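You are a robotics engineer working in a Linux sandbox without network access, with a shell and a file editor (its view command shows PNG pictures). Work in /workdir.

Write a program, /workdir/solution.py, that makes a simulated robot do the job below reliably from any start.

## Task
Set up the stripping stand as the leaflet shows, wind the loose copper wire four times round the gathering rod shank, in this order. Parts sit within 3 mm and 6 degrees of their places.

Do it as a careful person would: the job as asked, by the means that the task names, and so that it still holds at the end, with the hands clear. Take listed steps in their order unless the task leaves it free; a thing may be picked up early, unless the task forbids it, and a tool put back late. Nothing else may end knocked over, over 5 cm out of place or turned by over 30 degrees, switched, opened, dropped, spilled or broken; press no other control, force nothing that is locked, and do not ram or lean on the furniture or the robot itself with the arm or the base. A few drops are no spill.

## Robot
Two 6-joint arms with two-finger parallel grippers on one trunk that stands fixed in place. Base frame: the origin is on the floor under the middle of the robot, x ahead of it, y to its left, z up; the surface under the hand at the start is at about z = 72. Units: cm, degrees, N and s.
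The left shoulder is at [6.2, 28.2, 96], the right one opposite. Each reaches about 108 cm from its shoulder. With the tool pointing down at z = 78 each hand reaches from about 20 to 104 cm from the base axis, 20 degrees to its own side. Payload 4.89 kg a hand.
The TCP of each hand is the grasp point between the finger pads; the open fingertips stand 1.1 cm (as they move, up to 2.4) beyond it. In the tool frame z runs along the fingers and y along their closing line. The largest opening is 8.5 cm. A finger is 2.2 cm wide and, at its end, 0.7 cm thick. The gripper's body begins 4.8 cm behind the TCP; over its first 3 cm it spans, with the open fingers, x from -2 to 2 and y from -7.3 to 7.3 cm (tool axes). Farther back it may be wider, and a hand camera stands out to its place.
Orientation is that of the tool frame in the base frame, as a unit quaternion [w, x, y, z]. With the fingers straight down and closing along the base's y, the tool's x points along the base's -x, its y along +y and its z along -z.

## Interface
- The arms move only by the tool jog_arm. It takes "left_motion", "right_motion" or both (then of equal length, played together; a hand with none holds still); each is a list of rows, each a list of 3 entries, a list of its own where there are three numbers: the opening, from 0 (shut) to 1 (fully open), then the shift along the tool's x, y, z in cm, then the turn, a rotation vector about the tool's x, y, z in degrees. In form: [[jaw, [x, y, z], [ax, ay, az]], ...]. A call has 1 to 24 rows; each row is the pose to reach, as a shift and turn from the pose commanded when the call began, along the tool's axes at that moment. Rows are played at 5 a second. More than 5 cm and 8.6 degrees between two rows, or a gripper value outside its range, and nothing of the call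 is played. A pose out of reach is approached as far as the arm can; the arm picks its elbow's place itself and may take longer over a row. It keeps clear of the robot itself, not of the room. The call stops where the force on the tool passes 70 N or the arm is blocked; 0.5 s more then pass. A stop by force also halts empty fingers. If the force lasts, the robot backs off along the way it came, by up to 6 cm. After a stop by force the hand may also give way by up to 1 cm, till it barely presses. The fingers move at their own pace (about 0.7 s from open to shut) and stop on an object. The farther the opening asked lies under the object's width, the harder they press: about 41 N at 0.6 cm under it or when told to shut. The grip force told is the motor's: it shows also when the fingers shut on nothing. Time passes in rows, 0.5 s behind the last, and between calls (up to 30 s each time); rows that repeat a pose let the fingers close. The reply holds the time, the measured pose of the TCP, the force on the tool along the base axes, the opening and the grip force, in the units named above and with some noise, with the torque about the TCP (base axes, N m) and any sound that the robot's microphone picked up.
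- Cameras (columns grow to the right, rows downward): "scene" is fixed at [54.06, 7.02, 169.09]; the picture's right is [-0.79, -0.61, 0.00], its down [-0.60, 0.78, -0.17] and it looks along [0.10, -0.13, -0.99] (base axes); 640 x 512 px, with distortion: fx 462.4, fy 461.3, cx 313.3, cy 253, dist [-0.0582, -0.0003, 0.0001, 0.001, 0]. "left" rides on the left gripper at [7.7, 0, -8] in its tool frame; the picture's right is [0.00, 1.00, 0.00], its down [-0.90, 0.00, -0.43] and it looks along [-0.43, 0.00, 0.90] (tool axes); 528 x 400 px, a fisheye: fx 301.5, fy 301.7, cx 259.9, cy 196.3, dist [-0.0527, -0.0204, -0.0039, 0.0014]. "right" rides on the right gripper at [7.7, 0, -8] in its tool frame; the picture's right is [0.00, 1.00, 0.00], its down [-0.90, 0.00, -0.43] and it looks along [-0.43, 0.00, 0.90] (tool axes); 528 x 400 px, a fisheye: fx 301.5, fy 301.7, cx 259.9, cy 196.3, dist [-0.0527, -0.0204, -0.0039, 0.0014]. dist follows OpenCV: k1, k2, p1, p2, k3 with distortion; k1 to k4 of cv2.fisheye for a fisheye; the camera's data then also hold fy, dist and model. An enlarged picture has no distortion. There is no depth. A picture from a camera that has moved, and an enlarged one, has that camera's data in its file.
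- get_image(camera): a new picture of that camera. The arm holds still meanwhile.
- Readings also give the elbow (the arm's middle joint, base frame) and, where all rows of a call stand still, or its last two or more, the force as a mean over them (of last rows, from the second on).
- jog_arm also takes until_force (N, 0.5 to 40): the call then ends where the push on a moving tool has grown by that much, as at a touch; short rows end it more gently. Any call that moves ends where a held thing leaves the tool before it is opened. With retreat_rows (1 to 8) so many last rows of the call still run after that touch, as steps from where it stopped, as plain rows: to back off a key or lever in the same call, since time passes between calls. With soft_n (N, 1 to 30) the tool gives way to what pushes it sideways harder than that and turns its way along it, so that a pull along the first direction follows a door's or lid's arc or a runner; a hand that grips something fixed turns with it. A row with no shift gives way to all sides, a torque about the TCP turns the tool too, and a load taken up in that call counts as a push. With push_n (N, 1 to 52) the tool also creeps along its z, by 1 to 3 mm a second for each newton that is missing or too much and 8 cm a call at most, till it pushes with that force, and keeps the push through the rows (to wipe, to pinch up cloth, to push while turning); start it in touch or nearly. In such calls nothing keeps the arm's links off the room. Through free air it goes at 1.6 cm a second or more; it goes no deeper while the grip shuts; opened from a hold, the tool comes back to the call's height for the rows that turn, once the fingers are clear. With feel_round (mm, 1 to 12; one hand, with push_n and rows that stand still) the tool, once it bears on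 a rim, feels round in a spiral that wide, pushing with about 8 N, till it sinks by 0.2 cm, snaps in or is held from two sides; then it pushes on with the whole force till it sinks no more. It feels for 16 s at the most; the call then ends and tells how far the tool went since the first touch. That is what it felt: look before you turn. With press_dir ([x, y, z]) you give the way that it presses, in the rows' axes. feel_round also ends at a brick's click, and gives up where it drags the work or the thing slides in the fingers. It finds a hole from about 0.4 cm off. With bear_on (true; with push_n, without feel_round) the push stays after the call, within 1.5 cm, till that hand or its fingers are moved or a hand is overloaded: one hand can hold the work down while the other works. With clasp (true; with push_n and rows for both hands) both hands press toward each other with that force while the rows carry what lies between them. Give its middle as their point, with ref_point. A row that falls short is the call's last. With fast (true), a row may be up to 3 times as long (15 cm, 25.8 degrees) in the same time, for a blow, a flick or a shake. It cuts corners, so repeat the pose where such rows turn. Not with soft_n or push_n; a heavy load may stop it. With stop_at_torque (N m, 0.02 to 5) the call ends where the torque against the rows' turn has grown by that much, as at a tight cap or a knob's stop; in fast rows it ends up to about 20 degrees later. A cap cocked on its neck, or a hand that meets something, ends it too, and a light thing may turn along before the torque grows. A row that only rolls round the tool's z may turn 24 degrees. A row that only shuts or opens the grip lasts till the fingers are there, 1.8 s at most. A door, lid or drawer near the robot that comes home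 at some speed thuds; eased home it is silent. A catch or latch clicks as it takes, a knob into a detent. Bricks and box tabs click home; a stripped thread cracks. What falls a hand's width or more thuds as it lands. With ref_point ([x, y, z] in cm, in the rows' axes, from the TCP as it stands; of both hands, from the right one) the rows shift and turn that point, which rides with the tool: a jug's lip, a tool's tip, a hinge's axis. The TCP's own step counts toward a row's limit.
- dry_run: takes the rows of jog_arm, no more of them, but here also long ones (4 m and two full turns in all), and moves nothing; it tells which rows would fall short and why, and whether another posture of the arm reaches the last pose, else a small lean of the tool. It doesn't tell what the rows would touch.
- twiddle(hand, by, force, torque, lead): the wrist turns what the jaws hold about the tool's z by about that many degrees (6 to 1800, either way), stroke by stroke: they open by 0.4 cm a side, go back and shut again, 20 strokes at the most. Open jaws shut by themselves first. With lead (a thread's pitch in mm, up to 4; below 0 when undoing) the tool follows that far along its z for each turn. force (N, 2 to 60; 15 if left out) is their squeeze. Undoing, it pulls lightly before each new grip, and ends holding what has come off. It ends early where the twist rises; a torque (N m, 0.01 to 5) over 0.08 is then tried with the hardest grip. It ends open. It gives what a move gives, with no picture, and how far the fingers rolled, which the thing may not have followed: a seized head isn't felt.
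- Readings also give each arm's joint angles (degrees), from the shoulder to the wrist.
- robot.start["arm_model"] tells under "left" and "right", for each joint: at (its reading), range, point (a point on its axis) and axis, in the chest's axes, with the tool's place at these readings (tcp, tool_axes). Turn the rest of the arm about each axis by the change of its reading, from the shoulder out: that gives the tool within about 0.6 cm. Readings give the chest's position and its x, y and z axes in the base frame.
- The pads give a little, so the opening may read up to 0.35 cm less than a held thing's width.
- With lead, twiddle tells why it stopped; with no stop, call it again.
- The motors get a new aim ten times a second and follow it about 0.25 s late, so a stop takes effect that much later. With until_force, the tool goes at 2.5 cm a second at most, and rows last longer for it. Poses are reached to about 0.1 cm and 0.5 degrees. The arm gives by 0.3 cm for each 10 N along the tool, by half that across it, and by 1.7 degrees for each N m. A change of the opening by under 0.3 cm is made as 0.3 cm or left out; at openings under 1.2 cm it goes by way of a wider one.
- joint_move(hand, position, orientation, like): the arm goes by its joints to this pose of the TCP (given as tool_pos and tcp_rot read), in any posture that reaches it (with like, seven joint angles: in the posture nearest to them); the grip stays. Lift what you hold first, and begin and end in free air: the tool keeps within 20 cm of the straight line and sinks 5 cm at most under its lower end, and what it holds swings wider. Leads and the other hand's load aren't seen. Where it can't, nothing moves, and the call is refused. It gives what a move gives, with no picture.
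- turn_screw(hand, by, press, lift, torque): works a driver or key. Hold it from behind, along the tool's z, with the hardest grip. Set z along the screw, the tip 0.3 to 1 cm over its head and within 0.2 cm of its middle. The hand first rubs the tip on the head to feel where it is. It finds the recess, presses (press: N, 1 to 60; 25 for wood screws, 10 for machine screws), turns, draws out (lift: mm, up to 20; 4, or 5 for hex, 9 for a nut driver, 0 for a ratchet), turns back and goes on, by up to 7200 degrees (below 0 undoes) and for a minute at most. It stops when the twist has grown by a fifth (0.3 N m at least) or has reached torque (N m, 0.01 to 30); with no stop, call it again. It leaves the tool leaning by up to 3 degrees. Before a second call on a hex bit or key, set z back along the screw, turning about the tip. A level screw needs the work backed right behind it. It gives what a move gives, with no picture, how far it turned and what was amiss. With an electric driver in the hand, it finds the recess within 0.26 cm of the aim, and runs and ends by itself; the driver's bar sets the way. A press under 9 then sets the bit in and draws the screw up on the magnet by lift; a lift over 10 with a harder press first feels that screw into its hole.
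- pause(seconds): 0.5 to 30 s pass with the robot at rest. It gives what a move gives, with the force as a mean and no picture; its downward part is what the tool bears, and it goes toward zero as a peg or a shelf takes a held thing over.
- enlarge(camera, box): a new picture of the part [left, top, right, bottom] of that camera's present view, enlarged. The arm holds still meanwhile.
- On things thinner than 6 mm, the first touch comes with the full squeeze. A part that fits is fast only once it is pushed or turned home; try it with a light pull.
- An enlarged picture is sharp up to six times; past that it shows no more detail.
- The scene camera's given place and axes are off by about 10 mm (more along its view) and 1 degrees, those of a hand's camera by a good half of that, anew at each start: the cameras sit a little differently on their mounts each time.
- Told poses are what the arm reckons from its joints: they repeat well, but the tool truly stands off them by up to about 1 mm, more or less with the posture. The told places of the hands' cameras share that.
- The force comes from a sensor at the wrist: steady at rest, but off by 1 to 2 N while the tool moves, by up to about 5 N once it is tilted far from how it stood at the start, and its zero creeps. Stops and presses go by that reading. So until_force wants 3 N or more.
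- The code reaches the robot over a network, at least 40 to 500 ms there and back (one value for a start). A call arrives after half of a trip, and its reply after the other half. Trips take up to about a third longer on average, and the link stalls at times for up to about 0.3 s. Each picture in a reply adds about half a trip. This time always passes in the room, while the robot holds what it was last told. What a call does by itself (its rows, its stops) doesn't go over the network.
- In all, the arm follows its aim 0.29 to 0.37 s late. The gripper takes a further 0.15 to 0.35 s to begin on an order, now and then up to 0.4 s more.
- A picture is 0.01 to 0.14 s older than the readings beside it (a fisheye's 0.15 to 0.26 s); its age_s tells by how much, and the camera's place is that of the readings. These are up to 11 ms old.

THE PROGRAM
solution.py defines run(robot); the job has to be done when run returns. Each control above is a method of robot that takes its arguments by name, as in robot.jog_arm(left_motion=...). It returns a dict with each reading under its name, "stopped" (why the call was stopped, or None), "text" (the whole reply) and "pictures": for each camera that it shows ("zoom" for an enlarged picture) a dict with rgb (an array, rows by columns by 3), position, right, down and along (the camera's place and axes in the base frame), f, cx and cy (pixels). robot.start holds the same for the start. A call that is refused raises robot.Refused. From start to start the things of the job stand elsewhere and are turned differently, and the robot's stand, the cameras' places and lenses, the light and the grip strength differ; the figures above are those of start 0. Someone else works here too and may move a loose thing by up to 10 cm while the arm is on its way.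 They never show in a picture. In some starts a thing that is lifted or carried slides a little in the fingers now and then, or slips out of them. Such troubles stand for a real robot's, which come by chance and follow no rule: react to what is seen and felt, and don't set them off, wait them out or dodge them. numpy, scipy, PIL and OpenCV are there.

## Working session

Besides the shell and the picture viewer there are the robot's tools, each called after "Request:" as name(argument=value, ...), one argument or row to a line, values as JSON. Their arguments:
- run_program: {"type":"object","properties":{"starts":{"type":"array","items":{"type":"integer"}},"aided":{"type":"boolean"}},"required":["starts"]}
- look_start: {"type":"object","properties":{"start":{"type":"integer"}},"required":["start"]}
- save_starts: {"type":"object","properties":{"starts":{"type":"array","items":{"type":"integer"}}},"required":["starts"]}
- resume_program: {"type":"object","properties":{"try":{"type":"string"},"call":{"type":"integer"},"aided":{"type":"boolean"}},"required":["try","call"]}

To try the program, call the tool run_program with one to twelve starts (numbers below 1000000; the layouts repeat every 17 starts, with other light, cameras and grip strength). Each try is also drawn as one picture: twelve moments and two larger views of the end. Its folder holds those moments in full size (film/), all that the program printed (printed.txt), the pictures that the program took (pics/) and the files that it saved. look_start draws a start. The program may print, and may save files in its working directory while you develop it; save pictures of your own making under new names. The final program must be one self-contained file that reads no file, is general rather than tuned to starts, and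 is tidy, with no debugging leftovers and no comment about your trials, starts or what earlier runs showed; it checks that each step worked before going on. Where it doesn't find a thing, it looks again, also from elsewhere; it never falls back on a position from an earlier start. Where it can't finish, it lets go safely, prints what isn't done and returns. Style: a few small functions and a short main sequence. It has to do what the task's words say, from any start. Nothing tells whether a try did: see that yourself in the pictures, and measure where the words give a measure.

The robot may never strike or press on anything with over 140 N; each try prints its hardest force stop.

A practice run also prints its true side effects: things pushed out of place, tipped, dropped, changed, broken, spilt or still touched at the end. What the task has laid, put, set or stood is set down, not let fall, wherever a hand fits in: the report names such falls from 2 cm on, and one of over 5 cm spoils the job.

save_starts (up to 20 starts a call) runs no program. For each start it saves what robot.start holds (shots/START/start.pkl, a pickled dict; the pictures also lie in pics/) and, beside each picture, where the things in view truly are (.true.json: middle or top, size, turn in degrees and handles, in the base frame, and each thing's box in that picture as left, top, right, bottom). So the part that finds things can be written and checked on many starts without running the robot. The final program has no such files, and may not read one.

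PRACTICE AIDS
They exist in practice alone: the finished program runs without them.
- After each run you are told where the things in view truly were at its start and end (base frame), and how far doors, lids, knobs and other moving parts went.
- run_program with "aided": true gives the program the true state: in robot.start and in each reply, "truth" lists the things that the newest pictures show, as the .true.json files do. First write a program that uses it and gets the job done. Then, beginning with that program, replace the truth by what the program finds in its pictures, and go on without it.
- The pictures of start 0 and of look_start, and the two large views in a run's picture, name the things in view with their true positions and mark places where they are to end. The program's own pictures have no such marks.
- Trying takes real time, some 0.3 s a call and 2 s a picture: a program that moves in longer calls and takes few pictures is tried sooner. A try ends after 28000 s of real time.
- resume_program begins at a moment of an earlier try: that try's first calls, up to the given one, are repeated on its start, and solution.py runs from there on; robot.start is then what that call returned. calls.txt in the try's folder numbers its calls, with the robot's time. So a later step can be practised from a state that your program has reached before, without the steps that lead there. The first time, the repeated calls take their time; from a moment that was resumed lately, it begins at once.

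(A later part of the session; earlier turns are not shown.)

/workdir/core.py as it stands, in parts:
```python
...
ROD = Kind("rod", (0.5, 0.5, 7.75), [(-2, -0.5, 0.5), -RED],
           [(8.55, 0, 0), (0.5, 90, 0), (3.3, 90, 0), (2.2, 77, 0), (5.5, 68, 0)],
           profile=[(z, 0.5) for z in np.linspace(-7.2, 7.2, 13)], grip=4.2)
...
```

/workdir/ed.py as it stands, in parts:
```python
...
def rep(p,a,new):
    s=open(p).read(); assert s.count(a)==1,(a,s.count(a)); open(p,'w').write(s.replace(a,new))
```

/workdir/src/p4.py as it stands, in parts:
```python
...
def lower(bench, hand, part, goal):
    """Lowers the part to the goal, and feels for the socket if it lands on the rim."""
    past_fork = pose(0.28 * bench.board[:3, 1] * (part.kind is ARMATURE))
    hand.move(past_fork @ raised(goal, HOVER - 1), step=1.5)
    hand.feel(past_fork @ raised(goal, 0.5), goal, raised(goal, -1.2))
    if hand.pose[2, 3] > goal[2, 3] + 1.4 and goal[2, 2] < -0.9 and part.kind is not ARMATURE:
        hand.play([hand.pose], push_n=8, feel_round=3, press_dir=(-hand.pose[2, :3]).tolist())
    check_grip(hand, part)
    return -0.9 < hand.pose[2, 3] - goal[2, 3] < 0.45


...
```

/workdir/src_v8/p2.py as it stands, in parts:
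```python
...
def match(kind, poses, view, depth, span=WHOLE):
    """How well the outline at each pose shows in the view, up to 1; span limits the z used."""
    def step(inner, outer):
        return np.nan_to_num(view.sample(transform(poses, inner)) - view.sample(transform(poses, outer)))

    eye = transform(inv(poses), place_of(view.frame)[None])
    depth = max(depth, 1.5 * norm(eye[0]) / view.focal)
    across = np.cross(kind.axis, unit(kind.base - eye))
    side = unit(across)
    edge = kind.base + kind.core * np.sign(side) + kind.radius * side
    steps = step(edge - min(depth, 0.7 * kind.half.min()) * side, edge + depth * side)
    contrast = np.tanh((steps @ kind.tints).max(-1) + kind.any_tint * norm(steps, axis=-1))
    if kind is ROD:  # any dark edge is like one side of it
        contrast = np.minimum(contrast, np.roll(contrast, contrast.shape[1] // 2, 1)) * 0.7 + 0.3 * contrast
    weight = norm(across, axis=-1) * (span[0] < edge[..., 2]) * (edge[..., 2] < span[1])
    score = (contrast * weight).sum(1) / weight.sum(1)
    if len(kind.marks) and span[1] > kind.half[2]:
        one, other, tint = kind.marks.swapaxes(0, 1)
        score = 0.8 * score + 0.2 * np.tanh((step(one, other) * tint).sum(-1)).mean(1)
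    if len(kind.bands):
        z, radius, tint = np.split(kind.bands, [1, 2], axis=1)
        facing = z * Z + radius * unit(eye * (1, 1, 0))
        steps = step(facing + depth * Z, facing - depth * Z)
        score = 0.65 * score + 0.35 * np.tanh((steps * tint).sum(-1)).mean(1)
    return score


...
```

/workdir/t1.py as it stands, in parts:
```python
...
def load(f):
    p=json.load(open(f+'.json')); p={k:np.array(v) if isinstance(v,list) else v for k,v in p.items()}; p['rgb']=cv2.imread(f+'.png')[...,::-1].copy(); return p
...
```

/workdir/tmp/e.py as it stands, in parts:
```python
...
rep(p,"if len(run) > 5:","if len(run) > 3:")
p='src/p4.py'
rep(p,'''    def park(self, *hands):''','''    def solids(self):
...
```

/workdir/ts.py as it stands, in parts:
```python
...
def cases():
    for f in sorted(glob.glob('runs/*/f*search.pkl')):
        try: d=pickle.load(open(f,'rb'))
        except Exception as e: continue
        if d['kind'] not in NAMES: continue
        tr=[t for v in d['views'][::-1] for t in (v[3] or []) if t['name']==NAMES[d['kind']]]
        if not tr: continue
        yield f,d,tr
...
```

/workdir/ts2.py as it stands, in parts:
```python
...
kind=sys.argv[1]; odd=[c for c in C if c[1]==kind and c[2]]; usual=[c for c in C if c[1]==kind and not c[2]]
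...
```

```bash
cd /workdir && cat src/p5.py src/p9.py; cat harness.py; cat tmp/snip.py
```

```text
# ---------------------------------------------------------------- seeing the wire

STRIDE = 0.25  # between the points of a traced wire


def copper_lines(view):
    """For each pixel: how much it looks like a lone, thin copper line, up to 1, and the cosine
    and sine of twice that line's angle."""
    red, offsets = view.colour[..., 0] - view.colour[..., 2], grid(*[range(-8, 9)] * 2, [0])
    angles, lines = np.arange(0, 180, 15), []
    for angle in angles:
        across, along = (offsets @ heading(turn - angle) for turn in (0, 90))
        kernels = [np.exp(-along ** 2 / 18 - (across - at) ** 2 / 0.6) for at in (0, -2.8, 2.8)]
        middle, *sides = [cv2.filter2D(red, -1, k.reshape(17, 17) / k.sum()) for k in kernels]
        lines.append(np.maximum(middle - np.max(sides, 0), 0))
    strength = np.tanh(np.max(lines, 0) / 0.07)
    strength = np.maximum(strength - cv2.GaussianBlur(strength, (0, 0), 7), 0)
    return np.dstack([strength, np.stack(lines, -1) ** 3 @ heading(2 * angles)[:, :2]]).astype(np.float32)


def shows_wire(view, lines, points, ways):
    """How well the view shows a wire that runs through each point in each of the ways."""
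    strength, cosine, sine = np.nan_to_num(view.sample(points, lines)).T
    seen = heading(np.degrees(np.arctan2(sine, cosine)) / 2) @ view.frame[:3, :3].T
    normals = unit(np.cross(points - place_of(view.frame), seen))
    return np.sqrt(strength)[:, None] * np.exp(-(normals @ ways.T / 0.35) ** 2)


def wire_points(views, solids):
    """Points outside of the solids that may be wire, its way at each, and how well it shows."""
    sights, cloud = [(view, copper_lines(view)) for view in views], []
    for view, lines in sights:
        pixels = RANDOM.permutation(np.argwhere(lines[..., 0] > 0.3)[:, ::-1])[:1500]
        rays = np.c_[(pixels - view.centre) / view.focal, np.ones(len(pixels))] @ view.frame[:3, :3].T
        drops = np.arange(TABLE + 0.3, TABLE + 19, 0.07) - view.frame[2, 3]
        points = place_of(view.frame) + (rays / rays[:, 2:])[:, None] * drops[:, None]
        support = sum(np.nan_to_num(other.sample(points, seen)[..., 0]) ** 0.5 for other, seen in sights)
        cloud.extend(points[range(len(points)), support.argmax(1)])
    cloud, ways = np.array(cloud)[gaps(np.array(cloud), solids) > 0], unit(RANDOM.normal(size=(400, 3)))
    support = np.sort([shows_wire(*sight, cloud, ways) for sight in sights], 0)[-6:].mean(0)
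    order = np.argsort(-support.max(1))
    kept = order[np.sort(np.unique(cloud[order] // 0.15, axis=0, return_index=True)[1])[:1200]]
    return cloud[kept], ways[support[kept].argmax(1)], support[kept].max(1)


def free_end(cloud, ways, support, anchor):
    """The longest clear run of wire that leads out of the anchor box, as points up to its tip."""
    steps = cloud[:, None] - cloud
    lengths, aside = norm(steps, axis=-1), norm(np.cross(steps, ways), axis=-1)
    doubt = (np.maximum(0.82 - support, 0) / 0.25) ** 2 + (aside / (0.15 + 0.5 * lengths)) ** 2 / 2
    costs = lengths * (0.02 + doubt + doubt.T + lengths ** 2) * (lengths < 2)
    roots = np.flatnonzero(gaps(cloud, [anchor]) < 0)
    spent, before, _ = dijkstra(costs, False, roots, True, min_only=True)
    runs = {}
    for i in np.argsort(spent)[:np.isfinite(spent).sum()]:
        runs[i] = runs.get(before[i], []) + [i]
    return cloud[max(runs.values(), key=lambda run: lengths[run[1:], run[:-1]].sum() - spent[run[-1]], default=[])]


def follow_wire(bench, views, anchor, solids):
    """The free end as evenly spaced points; where it runs to the edge of the views, more are taken."""
    middles, clouds = [place_of(bench.board @ STAND_MIDDLE)], [wire_points(views, solids)]
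    while len(run := free_end(*map(np.concatenate, zip(*clouds)), anchor)):
        if norm(run[-1] - middles, axis=1).min() < 11 or len(middles) > 2:
            along = np.r_[0, np.cumsum(norm(np.diff(run, axis=0), axis=1))]
            return np.column_stack([np.interp(np.arange(0, along[-1], STRIDE), along, axis) for axis in run.T])
        middles.append(run[-1])
        clouds.append(wire_points(close_views(bench, ALL_ROUND, run[-1]), solids))
    return run


def trace_wire(bench, views):
    """The wire's free end, from the coil or else from the armature, and its sweeps round the rod.

    The turns that the coil hides are counted by how far the wire has been led.
    """
    def sweeps_of(points):
        return np.unwrap(bearing(transform(inv(rod.seat), points)), period=360)

    *_, rod, armature = bench.parts
    solids = bench.solids()
    if abs(bench.sweep) > 360:
        feed = rod.seat @ pose((5, 0, -1.5)), (4.5, 4, 4.5)
        run = follow_wire(bench, views, (rod.pose, (1.1, 1.1, 8)), solids + [feed])
        if STRIDE * len(run) > 13 + TURN_LENGTH * (LAST_SWEEP - abs(bench.sweep)) / 360:
            raise Trouble("the wire has come off the rod")
        if len(run) > 3:
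            return run, sweeps_of(run) + 360 * round((bench.sweep - np.median(sweeps_of(run))) / 360)
    run = follow_wire(bench, views, (armature.pose, (3.1, 3.1, 5)), solids)
    if STRIDE * len(run) < 9:
        raise Trouble("the wire's free end was not found")
    return run, sweeps_of(run)


def holds_wire(bench, hand):
    """Whether the hand's camera sees a copper line run sideways from the fingertips."""
    tip = hand.tip
    view = hand.look(tip + 2.5 * unit((place_of(bench.parts[2].seat) - tip) * (1, 1, 0)), 5)
    strength, level, _ = copper_lines(view).transpose(2, 0, 1)
    marks = (strength > 0.25) & (level > 0) & (view.rgb[..., 0] > 1.4 * view.rgb[..., 2] + 8)
    _, labels, sizes, _ = cv2.connectedComponentsWithStats(cv2.dilate(np.uint8(marks), np.ones((7, 7))))
    scale = view.focal / norm(tip - place_of(view.frame))
    near = norm(np.argwhere(marks)[:, ::-1] - view.pixels(tip[None]), axis=1) < 2.2 * scale
    return sizes[labels[marks][near], cv2.CC_STAT_WIDTH].max(initial=0) > 2.3 * scale


# ---------------------------------------------------------------- winding the wire

FULL_SWEEP = 360 * TURNS + 70  # a wire that merely passes the rod sweeps round it, too
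LAST_SWEEP = FULL_SWEEP + 125  # the wire springs back
TURN_LENGTH = 3.3
STRETCH = 0.8  # of a wire that is pulled till no more comes
COIL_HEIGHT = 4.8  # of the fingertips over the rod's middle
SLANT = 18  # of the fingers toward the rod
PINCH = 2.0  # the opening that goes over the wire


def pinches(run, i):
    """Tool poses whose fingertips shut on the wire at its point i, and how unwelcome each is.

    The fingers should slant along the wire, so that it leaves them at their end.
    """
    way = unit(run[min(i + 3, len(run) - 1)] - run[max(i - 3, 0)])
    *lean, flip, aside, depth = grid(*[range(-40, 41, 8)] * 2, [0], (0, 180), (0, -0.6, 0.6), (0.35, 0.05)).T
    lean = np.transpose(lean)
    way = way @ pose(turn=lean)[:, :3, :3]
    frames = tool(run[i] - np.outer(depth, Z), bearing(way) + flip, lean)
    lack = 35 - np.degrees(np.arcsin(way[:, 2]))
    return (frames @ pose(np.outer(aside, X) - fingertip(0) * Z),
            np.maximum(lack / 4, -lack / 20) + 8 * abs(aside) - 20 * depth + 0.02 * flip - 2 * i)


def plan_pinch(bench, run):
    """Chooses the hand, the pose and the point of the wire, as near to its tip as there is room."""
    options, solids = [], bench.solids()
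    for hand in bench.hands:
        strain = 2 * hand.effort(np.array(round_rod(bench, hand, [0, 120, 240], 16)), -1).max()
        for i in range(max(len(run) - 4, 2), 1, -2):
            frames, drawback = pinches(run, i)
            efforts = hand.effort(frames, 0) + strain + drawback
            options += [(efforts[k], hand, frames[k], i) for k in np.flatnonzero(np.isfinite(efforts))]
    for _, hand, frame, i in sorted(options, key=lambda option: option[0]):
        bodies = (transform(raised(frame, heights), hand_points(opening))
                  for heights, opening in ((0, PINCH), (0, 0), (np.arange(0.5, 7, 0.5), PINCH)))
        if all(clearance(body, solids[2:]) > 0.1 and clearance(body, solids[:2]) > -0.1 for body in bodies):
            return hand, frame, i
    raise Trouble("there is no room to pinch the wire")


def pinch(bench, run):
    """Pinches the wire; tells with which hand and where."""
    hand, frame, i = plan_pinch(bench, run)
    bench.park(bench.other(hand))
    hand.travel(hand.within_reach(raised(frame, 7)), bench.boxes(), jaw=PINCH)
    if hand.feel(frame, force=6, step=0.5) > 0.6:
        raise Trouble("something is in the way of the wire")
    hand.grip(0)
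    return hand, i


def round_rod(bench, hand, sweeps, radii):
    """Tool poses that have the fingertips at these sweeps and distances from the rod.

    The fingers slant toward the rod, so that the wire slips under their end and cannot ring them.
    Past the fourth turn the hand is upright and turns along: with their edges toward the rod,
    the fingers can come nearer to it.
    """
    rod, sweeps = bench.parts[2].seat, np.array(sweeps)
    yaws = np.clip(sweeps - np.clip(sweeps, -360 * TURNS, 360 * TURNS), -150 - 25 * hand.side, 150 - 25 * hand.side)
    outward = heading(sweeps + bearing(rod[:3, 0]))
    leans = np.clip((360 * TURNS - abs(sweeps)) / 5, 0, SLANT)[:, None] * np.cross(Z, outward)
    nearest = 1.65 / np.maximum(abs((outward * heading(yaws)).sum(1)), 0.69)
    points = place_of(rod) + np.clip(radii, nearest, 17.5)[:, None] * outward + COIL_HEIGHT * Z
    return [hand.within_reach(frame, fingertip(0)) for frame in tool(points, yaws, leans) @ pose(-fingertip(0) * Z)]


def distance_from_rod(bench, point):
    return norm((point - place_of(bench.parts[2].seat))[:2])


def draw_off(bench, hand, start, loose, least, needed):
    """Leads the pinched wire to at least this sweep, and draws out what is needed, or what comes.

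    loose is how far from the rod it reaches as it is. Tells the sweep and the reach after that.
    """
    sweep = np.copysign(max(abs(start), least), start)
    radii = np.linspace(distance_from_rod(bench, hand.tip), loose, 12)
    frames = round_rod(bench, hand, np.linspace(start, sweep, 12), np.maximum(radii, 4))
    hand.move(hand.within_reach(raised(hand.pose, frames[0][2, 3] - hand.pose[2, 3])), step=1.5)
    if sweep != start:
        hand.move(*frames, step=2.2)
    goal, = round_rod(bench, hand, [sweep], [max(needed, distance_from_rod(bench, hand.tip))])
    if (short := hand.feel(goal, force=4, step=0.5)) > STRETCH:
        short = hand.feel(goal, force=4, step=0.5)
    return sweep, distance_from_rod(bench, hand.tip) - min(short, STRETCH)


def lead_round(bench, hand, start, reach):
    """Leads the wire round the rod, ever nearer as it is used up; looks that it is still held."""
    sweeps = np.copysign(np.r_[abs(start), np.arange(abs(start) // 15 * 15 + 15, LAST_SWEEP, 15), LAST_SWEEP], start)
    radii = reach - TURN_LENGTH * abs(sweeps - start) / 360
    frames, seen = round_rod(bench, hand, sweeps, radii), [True]
    halts = np.flatnonzero((sweeps % 180 == 90) & (abs(sweeps - start) > 45) & (abs(sweeps) < 360 * TURNS))
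    for first, last in itertools.pairwise([0, *halts, len(sweeps) - 1]):
        bench.sweep = sweeps[last] - np.copysign(150, start)
        if hand.feel(*frames[first + 1:last + 1], force=6, step=2.2) > 0.8:
            raise Trouble("the wire has run short")
        seen.append(last not in halts or radii[last] < 4.5 or holds_wire(bench, hand))
        if not any(seen[-2:]):
            bench.sweep -= np.copysign(180, start)
            raise Trouble("the wire is not in the fingers")


def let_go_of_wire(bench, hand):
    """Opens as far as the rod allows, and slides off edgewise so as not to draw the rod out."""
    ahead, beside, _ = transform(inv(hand.pose), place_of(raised(bench.parts[2].seat, [COIL_HEIGHT])))[0]
    hand.grip(3.5 if abs(ahead) > 1.5 else np.clip(2 * abs(beside) - 3.4, 1.3, 3.5))
    away = -np.copysign(3.5, ahead) * unit(hand.pose[:3, 0] * (1, 1, 0))
    hand.feel(pose(away) @ hand.pose, force=8, step=0.5)
    hand.move(hand.within_reach(raised(hand.pose, 7)), step=2)


def wind_by_tip(bench, run, sweeps):
    """Pinches the free end and leads it round the rod. A tip that cannot be reached, and would
    hook the fingers, is only laid free."""
    hand, i = pinch(bench, run)
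    loose = STRIDE * i - distance_from_rod(bench, run[0])
    needed = 4 + TURN_LENGTH * (LAST_SWEEP - max(abs(sweeps[i]), 200)) / 360
    try:
        if STRIDE * (len(run) - i) > 2.6:
            draw_off(bench, hand, sweeps[i], max(loose, 7), 110, 9)
        else:
            lead_round(bench, hand, *draw_off(bench, hand, sweeps[i], loose, 200, needed))
    finally:
        let_go_of_wire(bench, hand)


def wind(bench):
    """Winds the wire till it is seen to lie round the rod, with all parts true before and after."""
    for _ in range(4):
        run, sweeps = trace_wire(bench, true_up(bench))
        bench.wound = abs(np.median(sweeps)) > FULL_SWEEP
        if bench.wound:
            return
        wind_by_tip(bench, run, sweeps)
    raise Trouble("the wire did not stay on the rod")


# ---------------------------------------------------------------- the job

def set_up_and_wind(bench):
    for part in bench.parts:
        if not part.seated:
            seat(bench, part)
    wind(bench)


def persist(bench, step, tries):
    """Does a step, and tells whether it worked. After a trouble, it looks over the table anew."""
    for attempt in range(tries):
        try:
            if attempt and bench.parts:
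                survey(bench, bench.overview())
            step(bench)
            return True
        except Trouble as trouble:
            print(f"Trouble: {trouble}.")
    return False


def undone(bench):
    """What is left of the job, in words."""
    faults = [] if bench.parts else ["the stand is not set up"]
    for part in bench.parts:
        if not part.seated:
            faults.append(f"the {part.kind.name} is not seated")
        elif part.offset > 0.3:
            faults.append(f"the {part.kind.name} sits {10 * part.offset:.1f} mm off its place")
    return faults if bench.wound else faults + ["the wire is not wound"]


def run(robot):
    bench = Bench(robot)
    if persist(bench, find_board, 4):
        persist(bench, set_up_and_wind, 20)
    with contextlib.suppress(Trouble):
        bench.park()
    faults = undone(bench)
    print(f"Not done: {', '.join(faults)}." if faults else "The stand is set up and the wire is wound.")


# ======== dev harness (never in the final program)
import pickle, time, traceback
np.set_printoptions(precision=2, suppress=True, linewidth=200)
LOG = dict(n=0, truth={}, calls=0, t0=time.time(), fits=0)
def say(*a):
    print(f"[{LOG['calls']}|{LOG['readings']['time_s']:.0f}]", *a, flush=True)
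class Spy:
    def __init__(s, robot): s.robot = robot; s.start = robot.start; s.Refused = robot.Refused
    def __getattr__(s, name):
        def call(**k):
            r = getattr(s.robot, name)(**k); LOG['calls'] += 1
            if r.get('truth'): LOG['truth'] = r['truth']
            if 'pictures' in r and r['pictures']: LOG['pic_truth'] = r.get('truth')
            extra = [x for x in r['text'].split('\n') if any(w in x.lower() for w in ('sound', 'thud', 'click', 'fell short', 'falls short', 'reach'))]
            if name == 'jog_arm' and (extra or r['stopped'] and 'until_force' not in k): say('   !', (r['stopped'] or '')[:110], [x[:140] for x in extra])
            if 'push_n' in k: say('   push:', r['stopped'], r['text'][:200].replace('\n', ' | ') if 'feel_round' in k else '', r['left_tool_pos' if 'left_motion' in k else 'right_tool_pos'])
            return r
        return call
_view = View.__init__
def view_init(self, picture, camera, mount):
    _view(self, picture, camera, mount); LOG['n'] += 1; self.n = LOG['n']; self.truth = LOG.get('pic_truth'); self.picture = {k: v for k, v in picture.items()}
View.__init__ = view_init
NAMES = {'fork': 'stand fork', 'rod': 'gathering rod', 'armature': 'scorched armature', 'fork block': 'slotted block', 'rod block': 'rod block'}
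def versus(kind, T, views):
    c = [t for v in views[::-1] for t in (v.truth or []) if t['name'] == NAMES.get(kind.name)]
    if not c: return ''
    t = min(c, key=lambda t: norm(place_of(T) - t['centre']))
    return f"err {place_of(T) - t['centre']} true yaw {t.get('yaw')} tilt {t.get('tilt')}"
def dump(tag, views, **k):
    LOG['fits'] += 1
    pickle.dump(dict(views=[(v.picture, v.camera, v.mount, v.truth) for v in views], **k), open(f"f{LOG['fits']:03d}_{tag}.pkl", 'wb'))
    return LOG['fits']
_search, _refine = search, refine
def search(kind, views, *a, **k):
    global refine
    refine = _refine
    T, s = _search(kind, views, *a, **k)
    refine = spy_refine
    n = dump('search', views, kind=kind.name, a=a, k=k, T=T) if len(kind.rests) > 1 else ''
    if len(kind.rests) > 1 and (a or LOG['calls'] > 45 or s < .45): say(f'search{n}', kind.name, f'{s:.2f}', place_of(T), 'z', T[:3, 2], versus(kind, T, views))
    return T, s
def spy_refine(kind, guess, views, spread, about=None, span=(-99, 99)):
    T, s = _refine(kind, guess, views, spread, about, span)
    n = dump('refine', views, kind=kind.name, guess=guess, spread=spread, about=about, span=span, T=T)
    say(f'  fit{n}', kind.name, s, 'moved', place_of(T - guess), turn_of(T @ inv(guess)).round(1), versus(kind, T, views))
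    return T, s
refine = spy_refine
_plan = plan
def plan(bench, part, aim):
    t = time.time(); hand = _plan(bench, part, aim)
    if hand is None: say('no plan'); return None
    a, b = hand.posture(part.pose @ part.hold), hand.posture(placing(bench, hand, part))
    say('plan', hand.name, f'w {part.width} pick yaw {a[3]:.0f} lean {a[4].round()} place yaw {b[3]:.0f} lean {b[4].round()} {time.time() - t:.1f}s')
    return hand
_feel = Hand.feel
def feel(self, *st, **k):
    r = _feel(self, *st, **k)
    say(f'  feel {self.name} short {r:.2f}', self.readings[self.name + '_wrist_force'], self.opening)
    return r
Hand.feel = feel
_bench = Bench.__init__
def bench_init(self, robot):
    _bench(self, robot); LOG['readings'] = self.hands[0].readings; LOG['bench'] = self
Bench.__init__ = bench_init
def save_state(bench):
    pickle.dump(dict(board=bench.board, mounts=[h.mount for h in bench.hands], blocks=[b.pose for b in bench.blocks], parts=[(p.pose, p.seat, p.seated) for p in bench.parts], sweep=bench.sweep), open(f"state_{LOG['calls']}.pkl", 'wb'))
_seat, _wind, _persist = seat, wind, persist
def seat(bench, part):
    save_state(bench); say('===== seat', part.kind.name); _seat(bench, part)
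def wind(bench):
    save_state(bench); say('===== wind'); LOG['winds'] = LOG.get('winds', 0) + 1
    if LOG['winds'] > 3: raise SystemError('dev: enough')
    _wind(bench)
def persist(bench, step, tries): return _persist(bench, step, min(tries, 12))
def restore(robot, state):
    robot.start = robot.pause(seconds=0.5)
    bench = Bench(robot); bench.board = state['board']
    for h, m in zip(bench.hands, state['mounts']): h.mount = m
    bench.blocks = [Thing(k, p) for k, p in zip((FORK_BLOCK, ROD_BLOCK), state['blocks'])]
    for k, (p, s, d) in zip((FORK, FORK, ROD, ARMATURE), state['parts']):
        bench.parts.append(Thing(k, p, s)); bench.parts[-1].seated = d
    return bench
_run = run
def run(robot):
    try:
        _run(Spy(robot))
    except Exception:
        print(traceback.format_exc()[-300:])
    say('end', f"real {time.time() - LOG['t0']:.0f}s", 'pictures', LOG['n'])
_say = say
def say(*a):
    s = ' '.join(map(str, a))
    (LOG.get('f') or LOG.setdefault('f', open('log.txt', 'w'))).write(f"[{LOG['calls']}|{LOG['readings']['time_s']:.0f}] {s}\n"); LOG['f'].flush()
    if LOG.get('loud') or s.startswith(('end', '*')) or s.startswith('   !') and 'it sank' not in s: _say(s[:200])
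def true_offsets(bench, views):
    t = [x for v in views[::-1] for x in v.truth or []]
    out = []
    for p in bench.parts:
        c = [np.array(x['centre']) - place_of(p.seat) for x in t if x['name'] == NAMES[p.kind.name]]
        out.append(min(c, key=norm)[:2].round(2).tolist() if c else None)
    return out
_inspect = inspect
def inspect(bench, parts, directions, **k):
    global refine
    if len(parts) > 1: refine = _refine
    V = _inspect(bench, parts, directions, **k)
    refine = spy_refine
    if len(parts) > 1:
        pickle.dump(dict(board=bench.board, mounts=[h.mount for h in bench.hands], blocks=[b.pose for b in bench.blocks], parts=[(p.pose, p.seat, p.seated) for p in bench.parts], sweep=bench.sweep), open(f"state_{LOG['calls']}.pkl", 'wb'))
        say('* seen', *['%.2f,%.2f' % tuple(place_of(p.pose - p.seat)[:2]) + '!' * (not p.seated) for p in parts], *(['true'] + ['%.2f,%.2f' % tuple(t or (9, 9)) for t in true_offsets(bench, V)[2:]] if V[0].truth else []))
    return V
_trace = trace_wire
def trace_wire(bench, views):
    n = dump('wire', views, board=bench.board, parts=[p.pose for p in bench.parts], seats=[p.seat for p in bench.parts], sweep=bench.sweep)
    run, sweeps = _trace(bench, views)
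    say(f'* trace{n} len {len(run) / 4} sweep {sweeps[0]:.0f}..{sweeps[-1]:.0f} tip', transform(inv(bench.parts[2].seat), run[-1:])[0].round(1))
    return run, sweeps
_pinch = pinch
def pinch(bench, run):
    hand, i = _pinch(bench, run); p = hand.posture(hand.pose)
    say(f'  pinch {hand.name} {(len(run) - i) / 4} from tip, yaw {p[3]:.0f} lean {p[4].round()}')
    return hand, i
_holds_wire = holds_wire
def holds_wire(bench, hand):
    look = hand.look; V = []
    hand.look = lambda *a: V.append(look(*a)) or V[-1]
    ok = _holds_wire(bench, hand); del hand.look
    tip = place_of(hand.pose @ pose(2.4 * Z))
    dump('held', V, tip=tip, rod=bench.parts[2].seat, sweep=bench.sweep, tool=hand.pose)
    say('  held', ok, round(bench.sweep), np.round(tip - place_of(bench.parts[2].seat), 1), hand.posture(hand.pose)[4].round(), hand.readings[hand.name + '_wrist_force'])
    return ok
_draw_off = draw_off
def draw_off(bench, hand, start, loose, *a):
    r = _draw_off(bench, hand, start, loose, *a); say(f'* drawn start {start:.0f} loose {loose:.1f} ->', np.round(r, 1), hand.readings[hand.name + '_wrist_force']); return r
def closeups(bench):
    rod = place_of(bench.parts[2].seat)
    dump('coil', [v for hand in bench.hands for v in bench.views(hand, rod + 2 * Z, 4.5, [(100, 35), (160, 35)], 22)])
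_restore = restore
def restore(robot, state):
    bench = _restore(robot, state); bench.sweep = state.get('sweep', 0.0); return bench
_check_grip = check_grip
def check_grip(hand, part):
    if not in_grip(hand, part): say('* opening', hand.opening, 'for', part.width)
    _check_grip(hand, part)
_run0 = _run
def _run(robot):
    try:
        _run0(robot)
    finally:
        closeups(LOG['bench']); LOG['bench'].park()
```

```bash
cd /workdir && cat ts2.py; cat tmp/morecases.py; cat ed.py; cat tf.py; cat runs/055_start116/log.txt | cut -c1-170 | tail -90
```

```text
# ts2.py kind : search regression
from devlib import *
import sys,core,multiprocessing as mp
cv2.setNumThreads(1)
C=[(o[0],o[1],o[2],o[4]) for o in pickle.load(open('tmp/cases.pkl','rb'))]
C+=[(f'runs/055_start116/f{n:03d}_search.pkl','rod',True,(83.7,12,74.2)) for n in (43,46,48,50,52,54,56,57,59,61,64)]
C+=[(f'runs/055_start125/f{n:03d}_search.pkl','rod',True,(90.6,18.7,72.5)) for n in (33,35,37,39)]
exec(open('tmp/morecases.py').read()) if glob.glob('tmp/morecases.py') else 0
kind=sys.argv[1]; odd=[c for c in C if c[1]==kind and c[2]]; usual=[c for c in C if c[1]==kind and not c[2]]
C=odd[::max(1,len(odd)//int(sys.argv[2]))]+usual[::len(usual)//int(sys.argv[3])]
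def one(c):
    d=load(c[0]); t=time.time()
    if d['a'] and norm(np.subtract(c[3],d['a'][0])[:2])>5: return None
    k={a:b for a,b in d['k'].items() if a in('hints','taken')}
    T,s=search(d['K'],d['V'],*d['a'],**k)
    return c[0][5:-11],c[2],len(d['V']),round(float(norm(place_of(T)-c[3])),1),round(float(s),2),place_of(T).round(1).tolist(),round(time.time()-t)
if __name__=='__main__':
    R=[r for r in mp.Pool(2).map(one,C,1) if r]
    for r in R:
        if r[3]>.7 or r[4]<.42: print(*r)
    print(len(R),'bad',sum(r[3]>.7 for r in R),'odd scores',[r[4] for r in R if r[1] and r[3]<=.7],'time',np.mean([r[6] for r in R]))
def sub(p,a,b,new):
    s=open(p).read(); i=s.index(a); j=s.index(b,i) if b else len(s); open(p,'w').write(s[:i]+new+s[j:])
def rep(p,a,new):
    s=open(p).read(); assert s.count(a)==1,(a,s.count(a)); open(p,'w').write(s.replace(a,new))
# tf.py files: views with the fitted outline
from devlib import *
import sys
ims=[]
for g in sys.argv[1:]:
    for f in sorted(glob.glob(g)):
        d=load(f)
        for v in d['V']:
            im=cv2.resize(draw(v,[(d['K'],d['T'])]),(400,400),interpolation=cv2.INTER_AREA); cv2.putText(im,f.split('/')[-1][:4],(5,20),0,.6,(0,255,255),2); ims.append(im)
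sheet(ims,'tmp/a.png',4)
[52|167] plan right w 0.8 pick yaw 27 lean [-0.  0.  0.] place yaw -0 lean [ 0.  0. -0.] 0.0s
[54|173]   fit12 fork [0.73] moved [0.13 0.01 0.04] [ 0.5 -3.6 -0.8] 
[56|179]   feel right short 0.04 [-0.6, -0.7, 0.6] 1.98
[63|194]   fit13 fork [0.95 0.91] moved [0.04 0.01 0.09] [ 0.   0.6 -0. ] 
[63|194]   fit14 fork [0.95 0.91] moved [0.06 0.01 0.1 ] [ 0.  1. -0.] 
[65|200]   feel right short 1.30 [-0.2, -1.3, 1.1] 0.8
[73|223]   fit15 fork [0.82 0.94] moved [ 0.05 -0.06 -0.04] [ 0.1 -1.3 -0.3] 
[73|223] ===== seat fork
[77|232] search16 fork 0.84 [ 74.71 -28.13  77.18] z [-0. -0.  1.] 
[77|232] plan right w 0.8 pick yaw 26 lean [ 0. -0.  0.] place yaw -0 lean [ 0.  0. -0.] 0.0s
[79|238]   fit17 fork [0.73] moved [0.11 0.12 0.01] [ 1.4 -2.2  0.9] 
[81|244]   feel right short 0.02 [-0.4, -0.1, 0.9] 1.86
[87|256]   fit18 fork [0.91 0.9 ] moved [-0.03 -0.01  0.14] [0.  0.6 0. ] 
[87|256]   fit19 fork [0.91 0.9 ] moved [-0.02 -0.01  0.14] [0.  0.8 0. ] 
[89|262]   feel right short 1.36 [0.2, -0.1, 0.9] 0.8
[97|284]   fit20 fork [0.86 0.75] moved [ 0.01 -0.04 -0.04] [-0.9 -0.3 -0.5] 
[97|284] ===== seat rod
[102|298] search21 rod 0.60 [90.82  8.64 80.54] z [-0.  0.  1.] 
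[102|298] plan left w 1.0 pick yaw -10 lean [-1. -6.  0.] place yaw -25 lean [-3. -5.  0.] 0.4s
[104|304]   fit22 rod [0.69] moved [0.19 0.05 0.01] [-0.2 -2.7 -0.1] 
[106|310]   feel left short 0.05 [0.3, -0.3, 0.6] 2.09
[109|314]    ! stopped in row 5 (left hand): the held thing left the tool; the commanded pose is now the measured one []
[120|338] search23 rod 0.68 [90.81  8.45 80.55] z [-0. -0.  1.] 
[120|338] search24 armature 0.71 [64.63 12.14 73.9 ] z [-0.43 -0.9  -0.  ] 
[120|338] ===== seat rod
[125|364] search25 rod 0.58 [90.74  8.67 80.53] z [-0.  0.  1.] 
[125|364] plan left w 1.0 pick yaw -17 lean [-2. -6.  0.] place yaw -25 lean [-3. -5.  0.] 0.4s
[127|369]   fit26 rod [0.65] moved [0.17 0.01 0.01] [-0.9 -2.9  0.1] 
[129|375]   feel left short 0.03 [0.3, -0.1, 0.8] 2.13
[135|387]   fit27 rod [0.55 0.67] moved [ 0.07  0.02 -0.27] [0.1 0.2 0. ] 
[135|387]   fit28 rod [0.63 0.64] moved [ 0.14 -0.02 -0.51] [0.7 1.4 0. ] 
[137|393]   feel left short 2.11 [0.2, 0.4, 0.5] 0.95
[140|395]   fit29 rod [0.65 0.7 ] moved [ 0.02 -0.   -0.32] [-0.  -0.1 -0. ] 
[140|395]   fit30 rod [0.65 0.69] moved [ 0.01 -0.   -0.31] [-0.1 -0.2 -0. ] 
[142|401]   feel left short 1.80 [1.2, 0.0, 1.1] 0.95
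[145|403]   fit31 rod [0.67 0.7 ] moved [-0.03 -0.06 -0.01] [ 0.  0. -0.] 
[145|403]   fit32 rod [0.67 0.7 ] moved [-0.04 -0.06  0.  ] [-0. -0.  0.] 
[147|409]   feel left short 1.81 [0.1, -0.3, 0.4] 0.95
[150|412]   fit33 rod [0.65 0.72] moved [-0.01  0.05 -0.13] [-0.1 -0.2 -0. ] 
[150|412]   fit34 rod [0.66 0.72] moved [-0.04  0.08 -0.05] [-0.3 -0.6 -0. ] 
[152|418]   feel left short 1.76 [0.3, -1.5, 0.6] 0.95
[155|420]   fit35 rod [0.67 0.69] moved [ 0.05 -0.03 -0.03] [0.1 0.3 0. ] 
[155|420]   fit36 rod [0.66 0.68] moved [ 0.08 -0.07  0.05] [0.5 1.1 0. ] 
[157|426]   feel left short 1.72 [0.9, 0.4, 0.9] 0.95
[160|428]   fit37 rod [0.66 0.68] moved [0.08 0.   0.11] [-0.3 -0.6 -0. ] 
[160|428]   fit38 rod [0.65 0.69] moved [ 0.1  -0.03  0.06] [-0.1 -0.2 -0. ] 
[162|434]   feel left short 1.78 [0.8, -0.4, 0.3] 0.95
[165|436]   fit39 rod [0.64 0.69] moved [-0.12  0.    0.13] [ 0.4  0.9 -0. ] 
[165|436]   fit40 rod [0.64 0.67] moved [-0.13  0.03  0.14] [ 0.3  0.6 -0. ] 
[167|442]   feel left short 1.92 [0.4, -0.7, 0.1] 0.95
[170|445]   fit41 rod [0.65 0.7 ] moved [ 0.    0.02 -0.12] [-0.2 -0.4 -0. ] 
[170|445]   fit42 rod [0.65 0.69] moved [-0.01  0.03 -0.11] [-0.2 -0.5 -0. ] 
[172|449]   feel left short 3.57 [0.2, -0.6, -0.7] 0.95
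[173|449]    push: None time_s: 468.0 | left_tool_pos: [68.32, -3.8, 86.9] | left_tcp_rot: [0.063, 0.213, 0.975, -0.015] | left_wrist_force: [-0.9, -0.7, 7.4] | left_mean
[178|482]   feel left short 17.02 [1.0, 0.2, 0.8] 0.95
[189|505] search43 rod 0.34 [62.86  7.07 80.55] z [ 0. -0.  1.] 
[189|505] search44 armature 0.73 [64.63 12.13 73.9 ] z [-0.43 -0.9  -0.  ] 
[189|505] ===== seat rod
[194|530] search45 rod 0.23 [66.95  9.77 72.48] z [-0.18 -0.98 -0.01] 
[203|552] search46 rod 0.58 [107.37   5.92  77.66] z [-0.77 -0.3   0.57] 
[203|552] search47 armature 0.73 [64.64 12.07 73.89] z [-0.44 -0.9   0.01] 
[203|552] ===== seat rod
[213|587] search48 rod 0.48 [103.43  -1.1   78.09] z [0.04 0.93 0.36] 
[213|587] search49 armature 0.73 [64.63 12.12 73.9 ] z [-0.43 -0.9   0.  ] 
[213|587] ===== seat rod
[223|622] search50 rod 0.50 [83.77 11.96 74.04] z [ 0.95 -0.23  0.23] 
[223|622] search51 armature 0.72 [64.63 12.1  73.91] z [-0.43 -0.9   0.01] 
[223|622] ===== seat rod
[228|647] search52 rod 0.52 [83.6  12.04 74.22] z [ 0.95 -0.23  0.22] 
[228|647] plan right w 1.0 pick yaw 165 lean [ -6. -49.   0.] place yaw 20 lean [ 18. -51.   0.] 0.5s
[232|664]   fit53 rod [0.24] moved [-0.1   0.16  0.  ] [ 0.3  0.6 -1.3] 
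[245|696] search54 rod 0.54 [83.88 11.9  74.05] z [ 0.95 -0.24  0.22] 
[245|696] search55 armature 0.73 [64.63 12.07 73.86] z [-0.43 -0.9   0.  ] 
[245|696] ===== seat rod
[250|722] search56 rod 0.39 [83.68 12.2  74.61] z [ 0.95 -0.26  0.17] 
[259|745] search57 rod 0.46 [102.92  -3.32  77.68] z [0.06 0.94 0.34] 
[259|745] search58 armature 0.72 [64.63 12.11 73.87] z [-0.43 -0.9   0.01] 
[259|745] ===== seat rod
[269|780] search59 rod 0.48 [102.83  -3.38  77.73] z [0.08 0.94 0.33] 
[269|780] search60 armature 0.73 [64.63 12.09 73.92] z [-0.43 -0.9   0.01] 
[269|780] ===== seat rod
[279|816] search61 rod 0.33 [66.74  9.39 72.5 ] z [-0.19 -0.98  0.01] 
[279|816] search62 armature 0.72 [64.62 12.07 73.92] z [-0.43 -0.9  -0.01] 
[279|816] ===== seat rod
[284|841] search63 rod 0.29 [69.27  8.66 75.13] z [ 0.95 -0.3  -0.01] 
[293|863] search64 rod 0.36 [65.69  9.89 80.55] z [-0.  0.  1.] 
[293|863] search65 armature 0.73 [64.65 12.16 73.88] z [-0.43 -0.9   0.  ] 
[293|863] ===== seat rod
[298|887] search66 rod 0.30 [69.05  9.01 78.31] z [0.9  0.21 0.38] 
[309|923] end real 952s pictures 108cat: tmp/morecases.py: No such file or directory
```

```bash
cd /workdir && cp -r src src_v9 && cat devlib.py && python3 - <<'E'
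from ed import *
rep('src/p4.py',"goal[2, 3] < 0.45","goal[2, 3] < 1.0")
rep('src/p2.py',"""    if kind is ROD:  # any dark edge is like one side of it
        contrast = np.minimum(contrast, np.roll(contrast, contrast.shape[1] // 2, 1)) * 0.7 + 0.3 * contrast
""","""    if kind is ROD:  # any dark edge is like one side of it, so the other side has to show too
        opposite = np.roll(contrast, contrast.shape[1] // 2, 1)
        contrast -= 0.7 * np.maximum(contrast - opposite, 0) * (kind.radius.T > 0)
""")
E
export OMP_NUM_THREADS=1 OPENBLAS_NUM_THREADS=1; ./build.sh; time python3 ts2.py rod 40 10
```

```text
from core import *
import pickle,glob,time,json
def truth_of(start):
    tr=[]
    for f in glob.glob(f'shots/{start%17}/pics/*.true.json'):
        for t in json.load(open(f))['things']:
            if not any(t['name']==u['name'] and t.get('centre')==u.get('centre') for u in tr): tr.append(t)
    return tr
def draw(view,items,scale=1):
    im=np.clip(view.rgb[...,::-1],0,255).astype(np.uint8).copy()
    im=cv2.resize(im,None,fx=scale,fy=scale,interpolation=cv2.INTER_CUBIC)
    for kind,T in items:
        eye=transform(inv(T),place_of(view.frame)[None]); side=unit(np.cross(kind.axis,unit(kind.base-eye)))
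        e=transform(T,kind.base+kind.core*np.sign(side)+kind.radius*side)
        for u,v in (view.pixels(e)+.5)*scale-.5:
            if abs(u)<5000 and abs(v)<5000: cv2.circle(im,(int(u*16),int(v*16)),20,(255,255,0),-1,cv2.LINE_AA,4)
    return im
def survey_data(d):
    keep,_=pickle.load(open(d+'/views.pkl','rb'))
    V=[(View(p,c,pose()),tag) for p,c,tag in keep]
    wide=[v for v,t in V if t=='wide']; cal=[v for v,t in V if t=='cal']
    b,_=search(BOARD,wide); b,m=calibrate(cal,b)
    for v in wide: v.mount=m[v.camera]
    return wide,cal,b
KINDS={k.name:k for k in (FORK,ROD,ARMATURE,BOARD,FORK_BLOCK,ROD_BLOCK)}
def load(f):
    d=pickle.load(open(glob.glob(f)[0],'rb')); d['V']=[View(p,c,m) for p,c,m,t in d['views']]; d['truth']=[t for p,c,m,t in d['views']]; d['K']=KINDS.get(d.get('kind')); return d
def sheet(ims,out,n=None):
    n=n or len(ims); ims=list(ims)+[np.zeros_like(ims[0])]*(-len(ims)%n)
    cv2.imwrite(out,np.vstack([np.hstack(ims[i:i+n]) for i in range(0,len(ims),n)]))
def boxdraw(im,v,boxes,scale=1,col=(0,255,255)):
    for F,h in boxes:
        c=transform(F,grid(*[(-x,x) for x in h])); p=(v.pixels(c)+.5)*scale-.5
        for i in range(8):
            for j in range(i):
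                if bin(i^j).count('1')==1: cv2.line(im,tuple(int(x) for x in p[i]),tuple(int(x) for x in p[j]),col,1,cv2.LINE_AA)
    return im
1206 main.py
031_start38/f020 True 4 7.9 0.53 [75.6, 3.3, 73.9] 4
031_start38/f032 True 4 10.8 0.48 [75.1, 0.1, 75.3] 4
051_start69/f063 True 4 10.0 0.44 [60.4, -7.7, 74.7] 4
051_start69/f065 True 4 14.3 0.55 [74.2, -10.8, 76.9] 3
055_start116/f043 True 4 23.8 0.5 [103.1, -1.2, 78.4] 4
055_start116/f057 True 4 20.5 0.39 [64.5, 8.1, 80.6] 4
055_start116/f064 True 4 21.3 0.45 [63.9, 7.2, 80.6] 3
38 bad 7 odd scores [0.62, 0.61, 0.64, 0.62, 0.63, 0.62, 0.61, 0.61, 0.52, 0.51, 0.51, 0.54, 0.55, 0.54, 0.52, 0.53, 0.7, 0.46, 0.66, 0.46] time 3.3157894736842106
real	1m5.190s
user	1m52.308s
sys	0m7.525s
```

```bash
cd /workdir && python3 tf.py runs/055_start116/f043_search.pkl runs/055_start116/f046_search.pkl runs/055_start116/f052_search.pkl runs/055_start116/f053_refine.pkl
```

```text
(no output)
```

View /workdir/tmp/a.png

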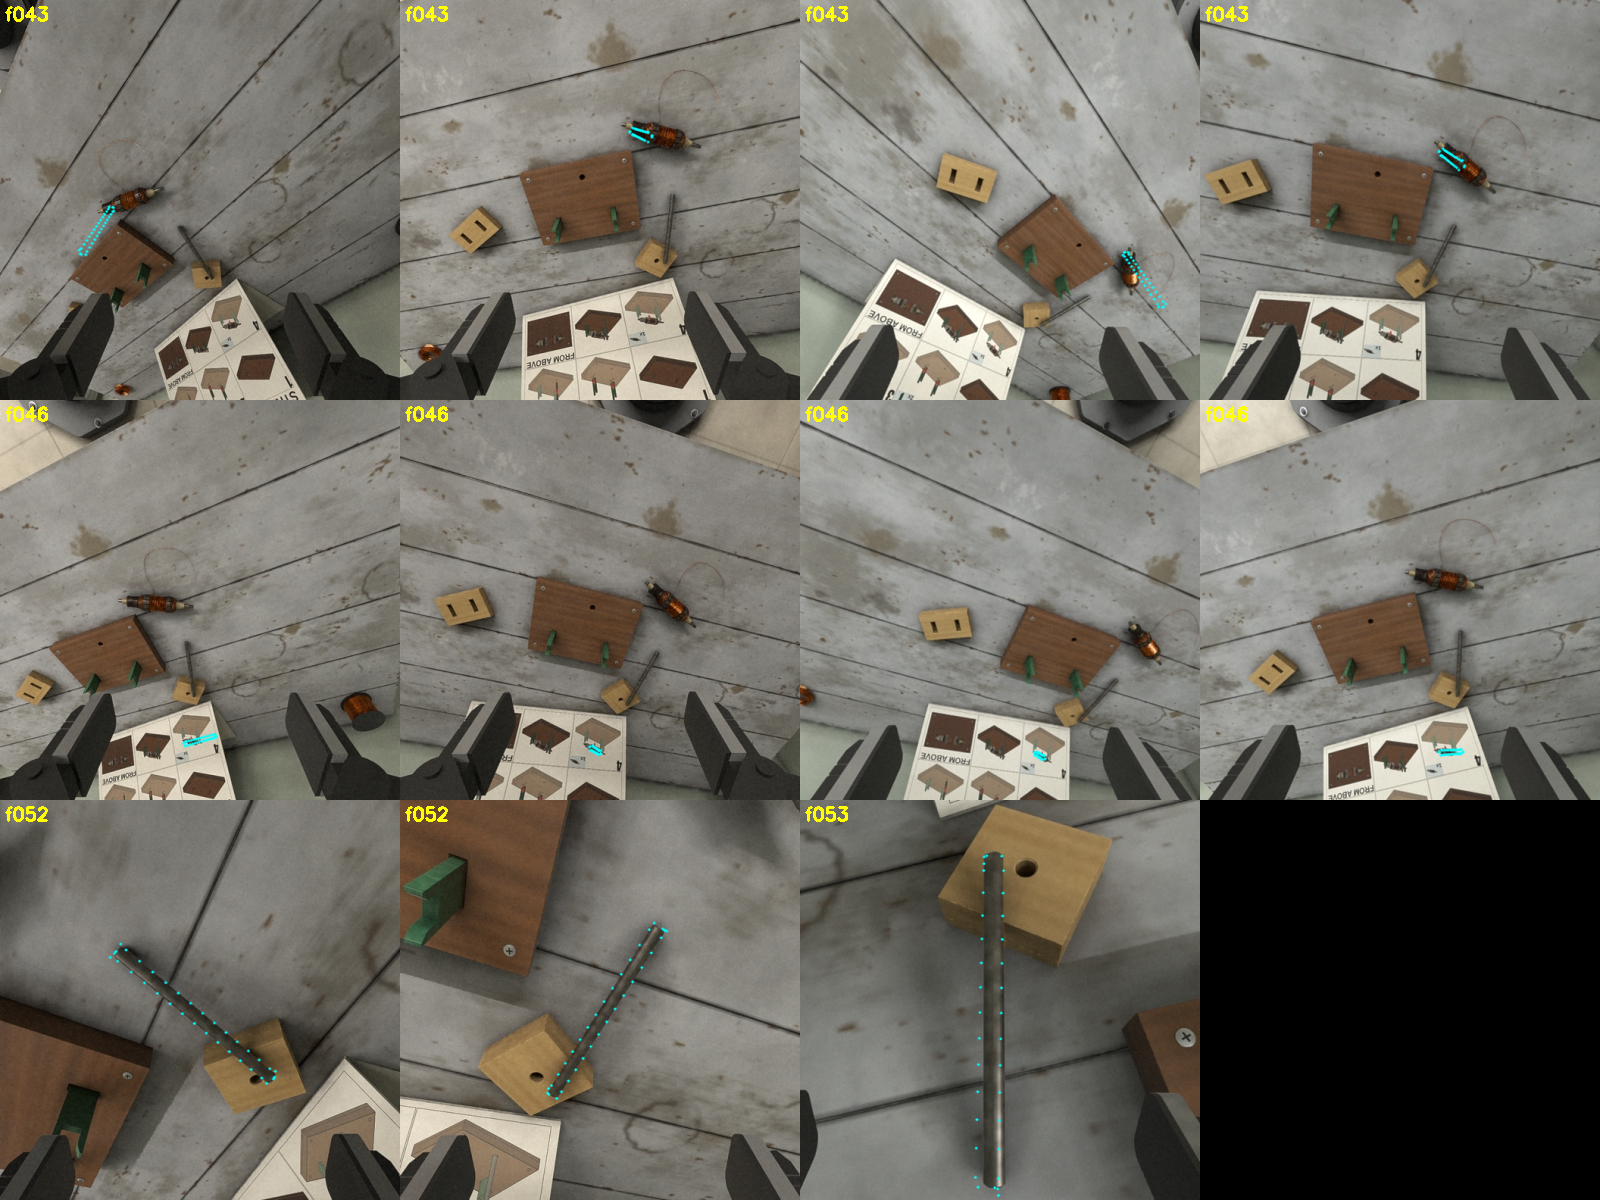

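```bash
cd /workdir && python3 - <<'E'
import pickle
C=pickle.load(open('tmp/cases.pkl','rb'))
for o in C:
    if o[1]=='rod' and o[2]: print(o[0][5:],o[4])
E
python3 tf.py runs/031_start38/f020_search.pkl runs/031_start38/f032_search.pkl runs/051_start69/f063_search.pkl
```

```text
031_start38/f017_search.pkl [80.0, 9.7, 75.3]
031_start38/f019_search.pkl [80.0, 9.7, 75.3]
031_start38/f020_search.pkl [80.0, 9.7, 75.3]
031_start38/f022_search.pkl [80.0, 9.7, 75.3]
031_start38/f023_search.pkl [80.0, 9.7, 75.3]
031_start38/f025_search.pkl [80.0, 9.7, 75.3]
031_start38/f026_search.pkl [80.0, 9.7, 75.3]
031_start38/f028_search.pkl [80.0, 9.7, 75.3]
031_start38/f029_search.pkl [80.0, 9.7, 75.3]
031_start38/f031_search.pkl [80.0, 9.7, 75.3]
031_start38/f032_search.pkl [80.0, 9.7, 75.3]
031_start38/f034_search.pkl [80.0, 9.7, 75.3]
031_start38/f035_search.pkl [80.0, 9.7, 75.3]
031_start38/f037_search.pkl [80.0, 9.7, 75.3]
031_start38/f038_search.pkl [80.0, 9.7, 75.3]
031_start38/f040_search.pkl [80.0, 9.7, 75.3]
031_start38/f041_search.pkl [80.0, 9.7, 75.3]
031_start38/f043_search.pkl [80.0, 9.7, 75.3]
051_start69/f063_search.pkl [61.7, -17.6, 75.3]
051_start69/f064_search.pkl [61.7, -17.6, 75.3]
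051_start69/f065_search.pkl [61.7, -17.6, 75.3]
051_start69/f066_search.pkl [61.7, -17.6, 75.3]
```

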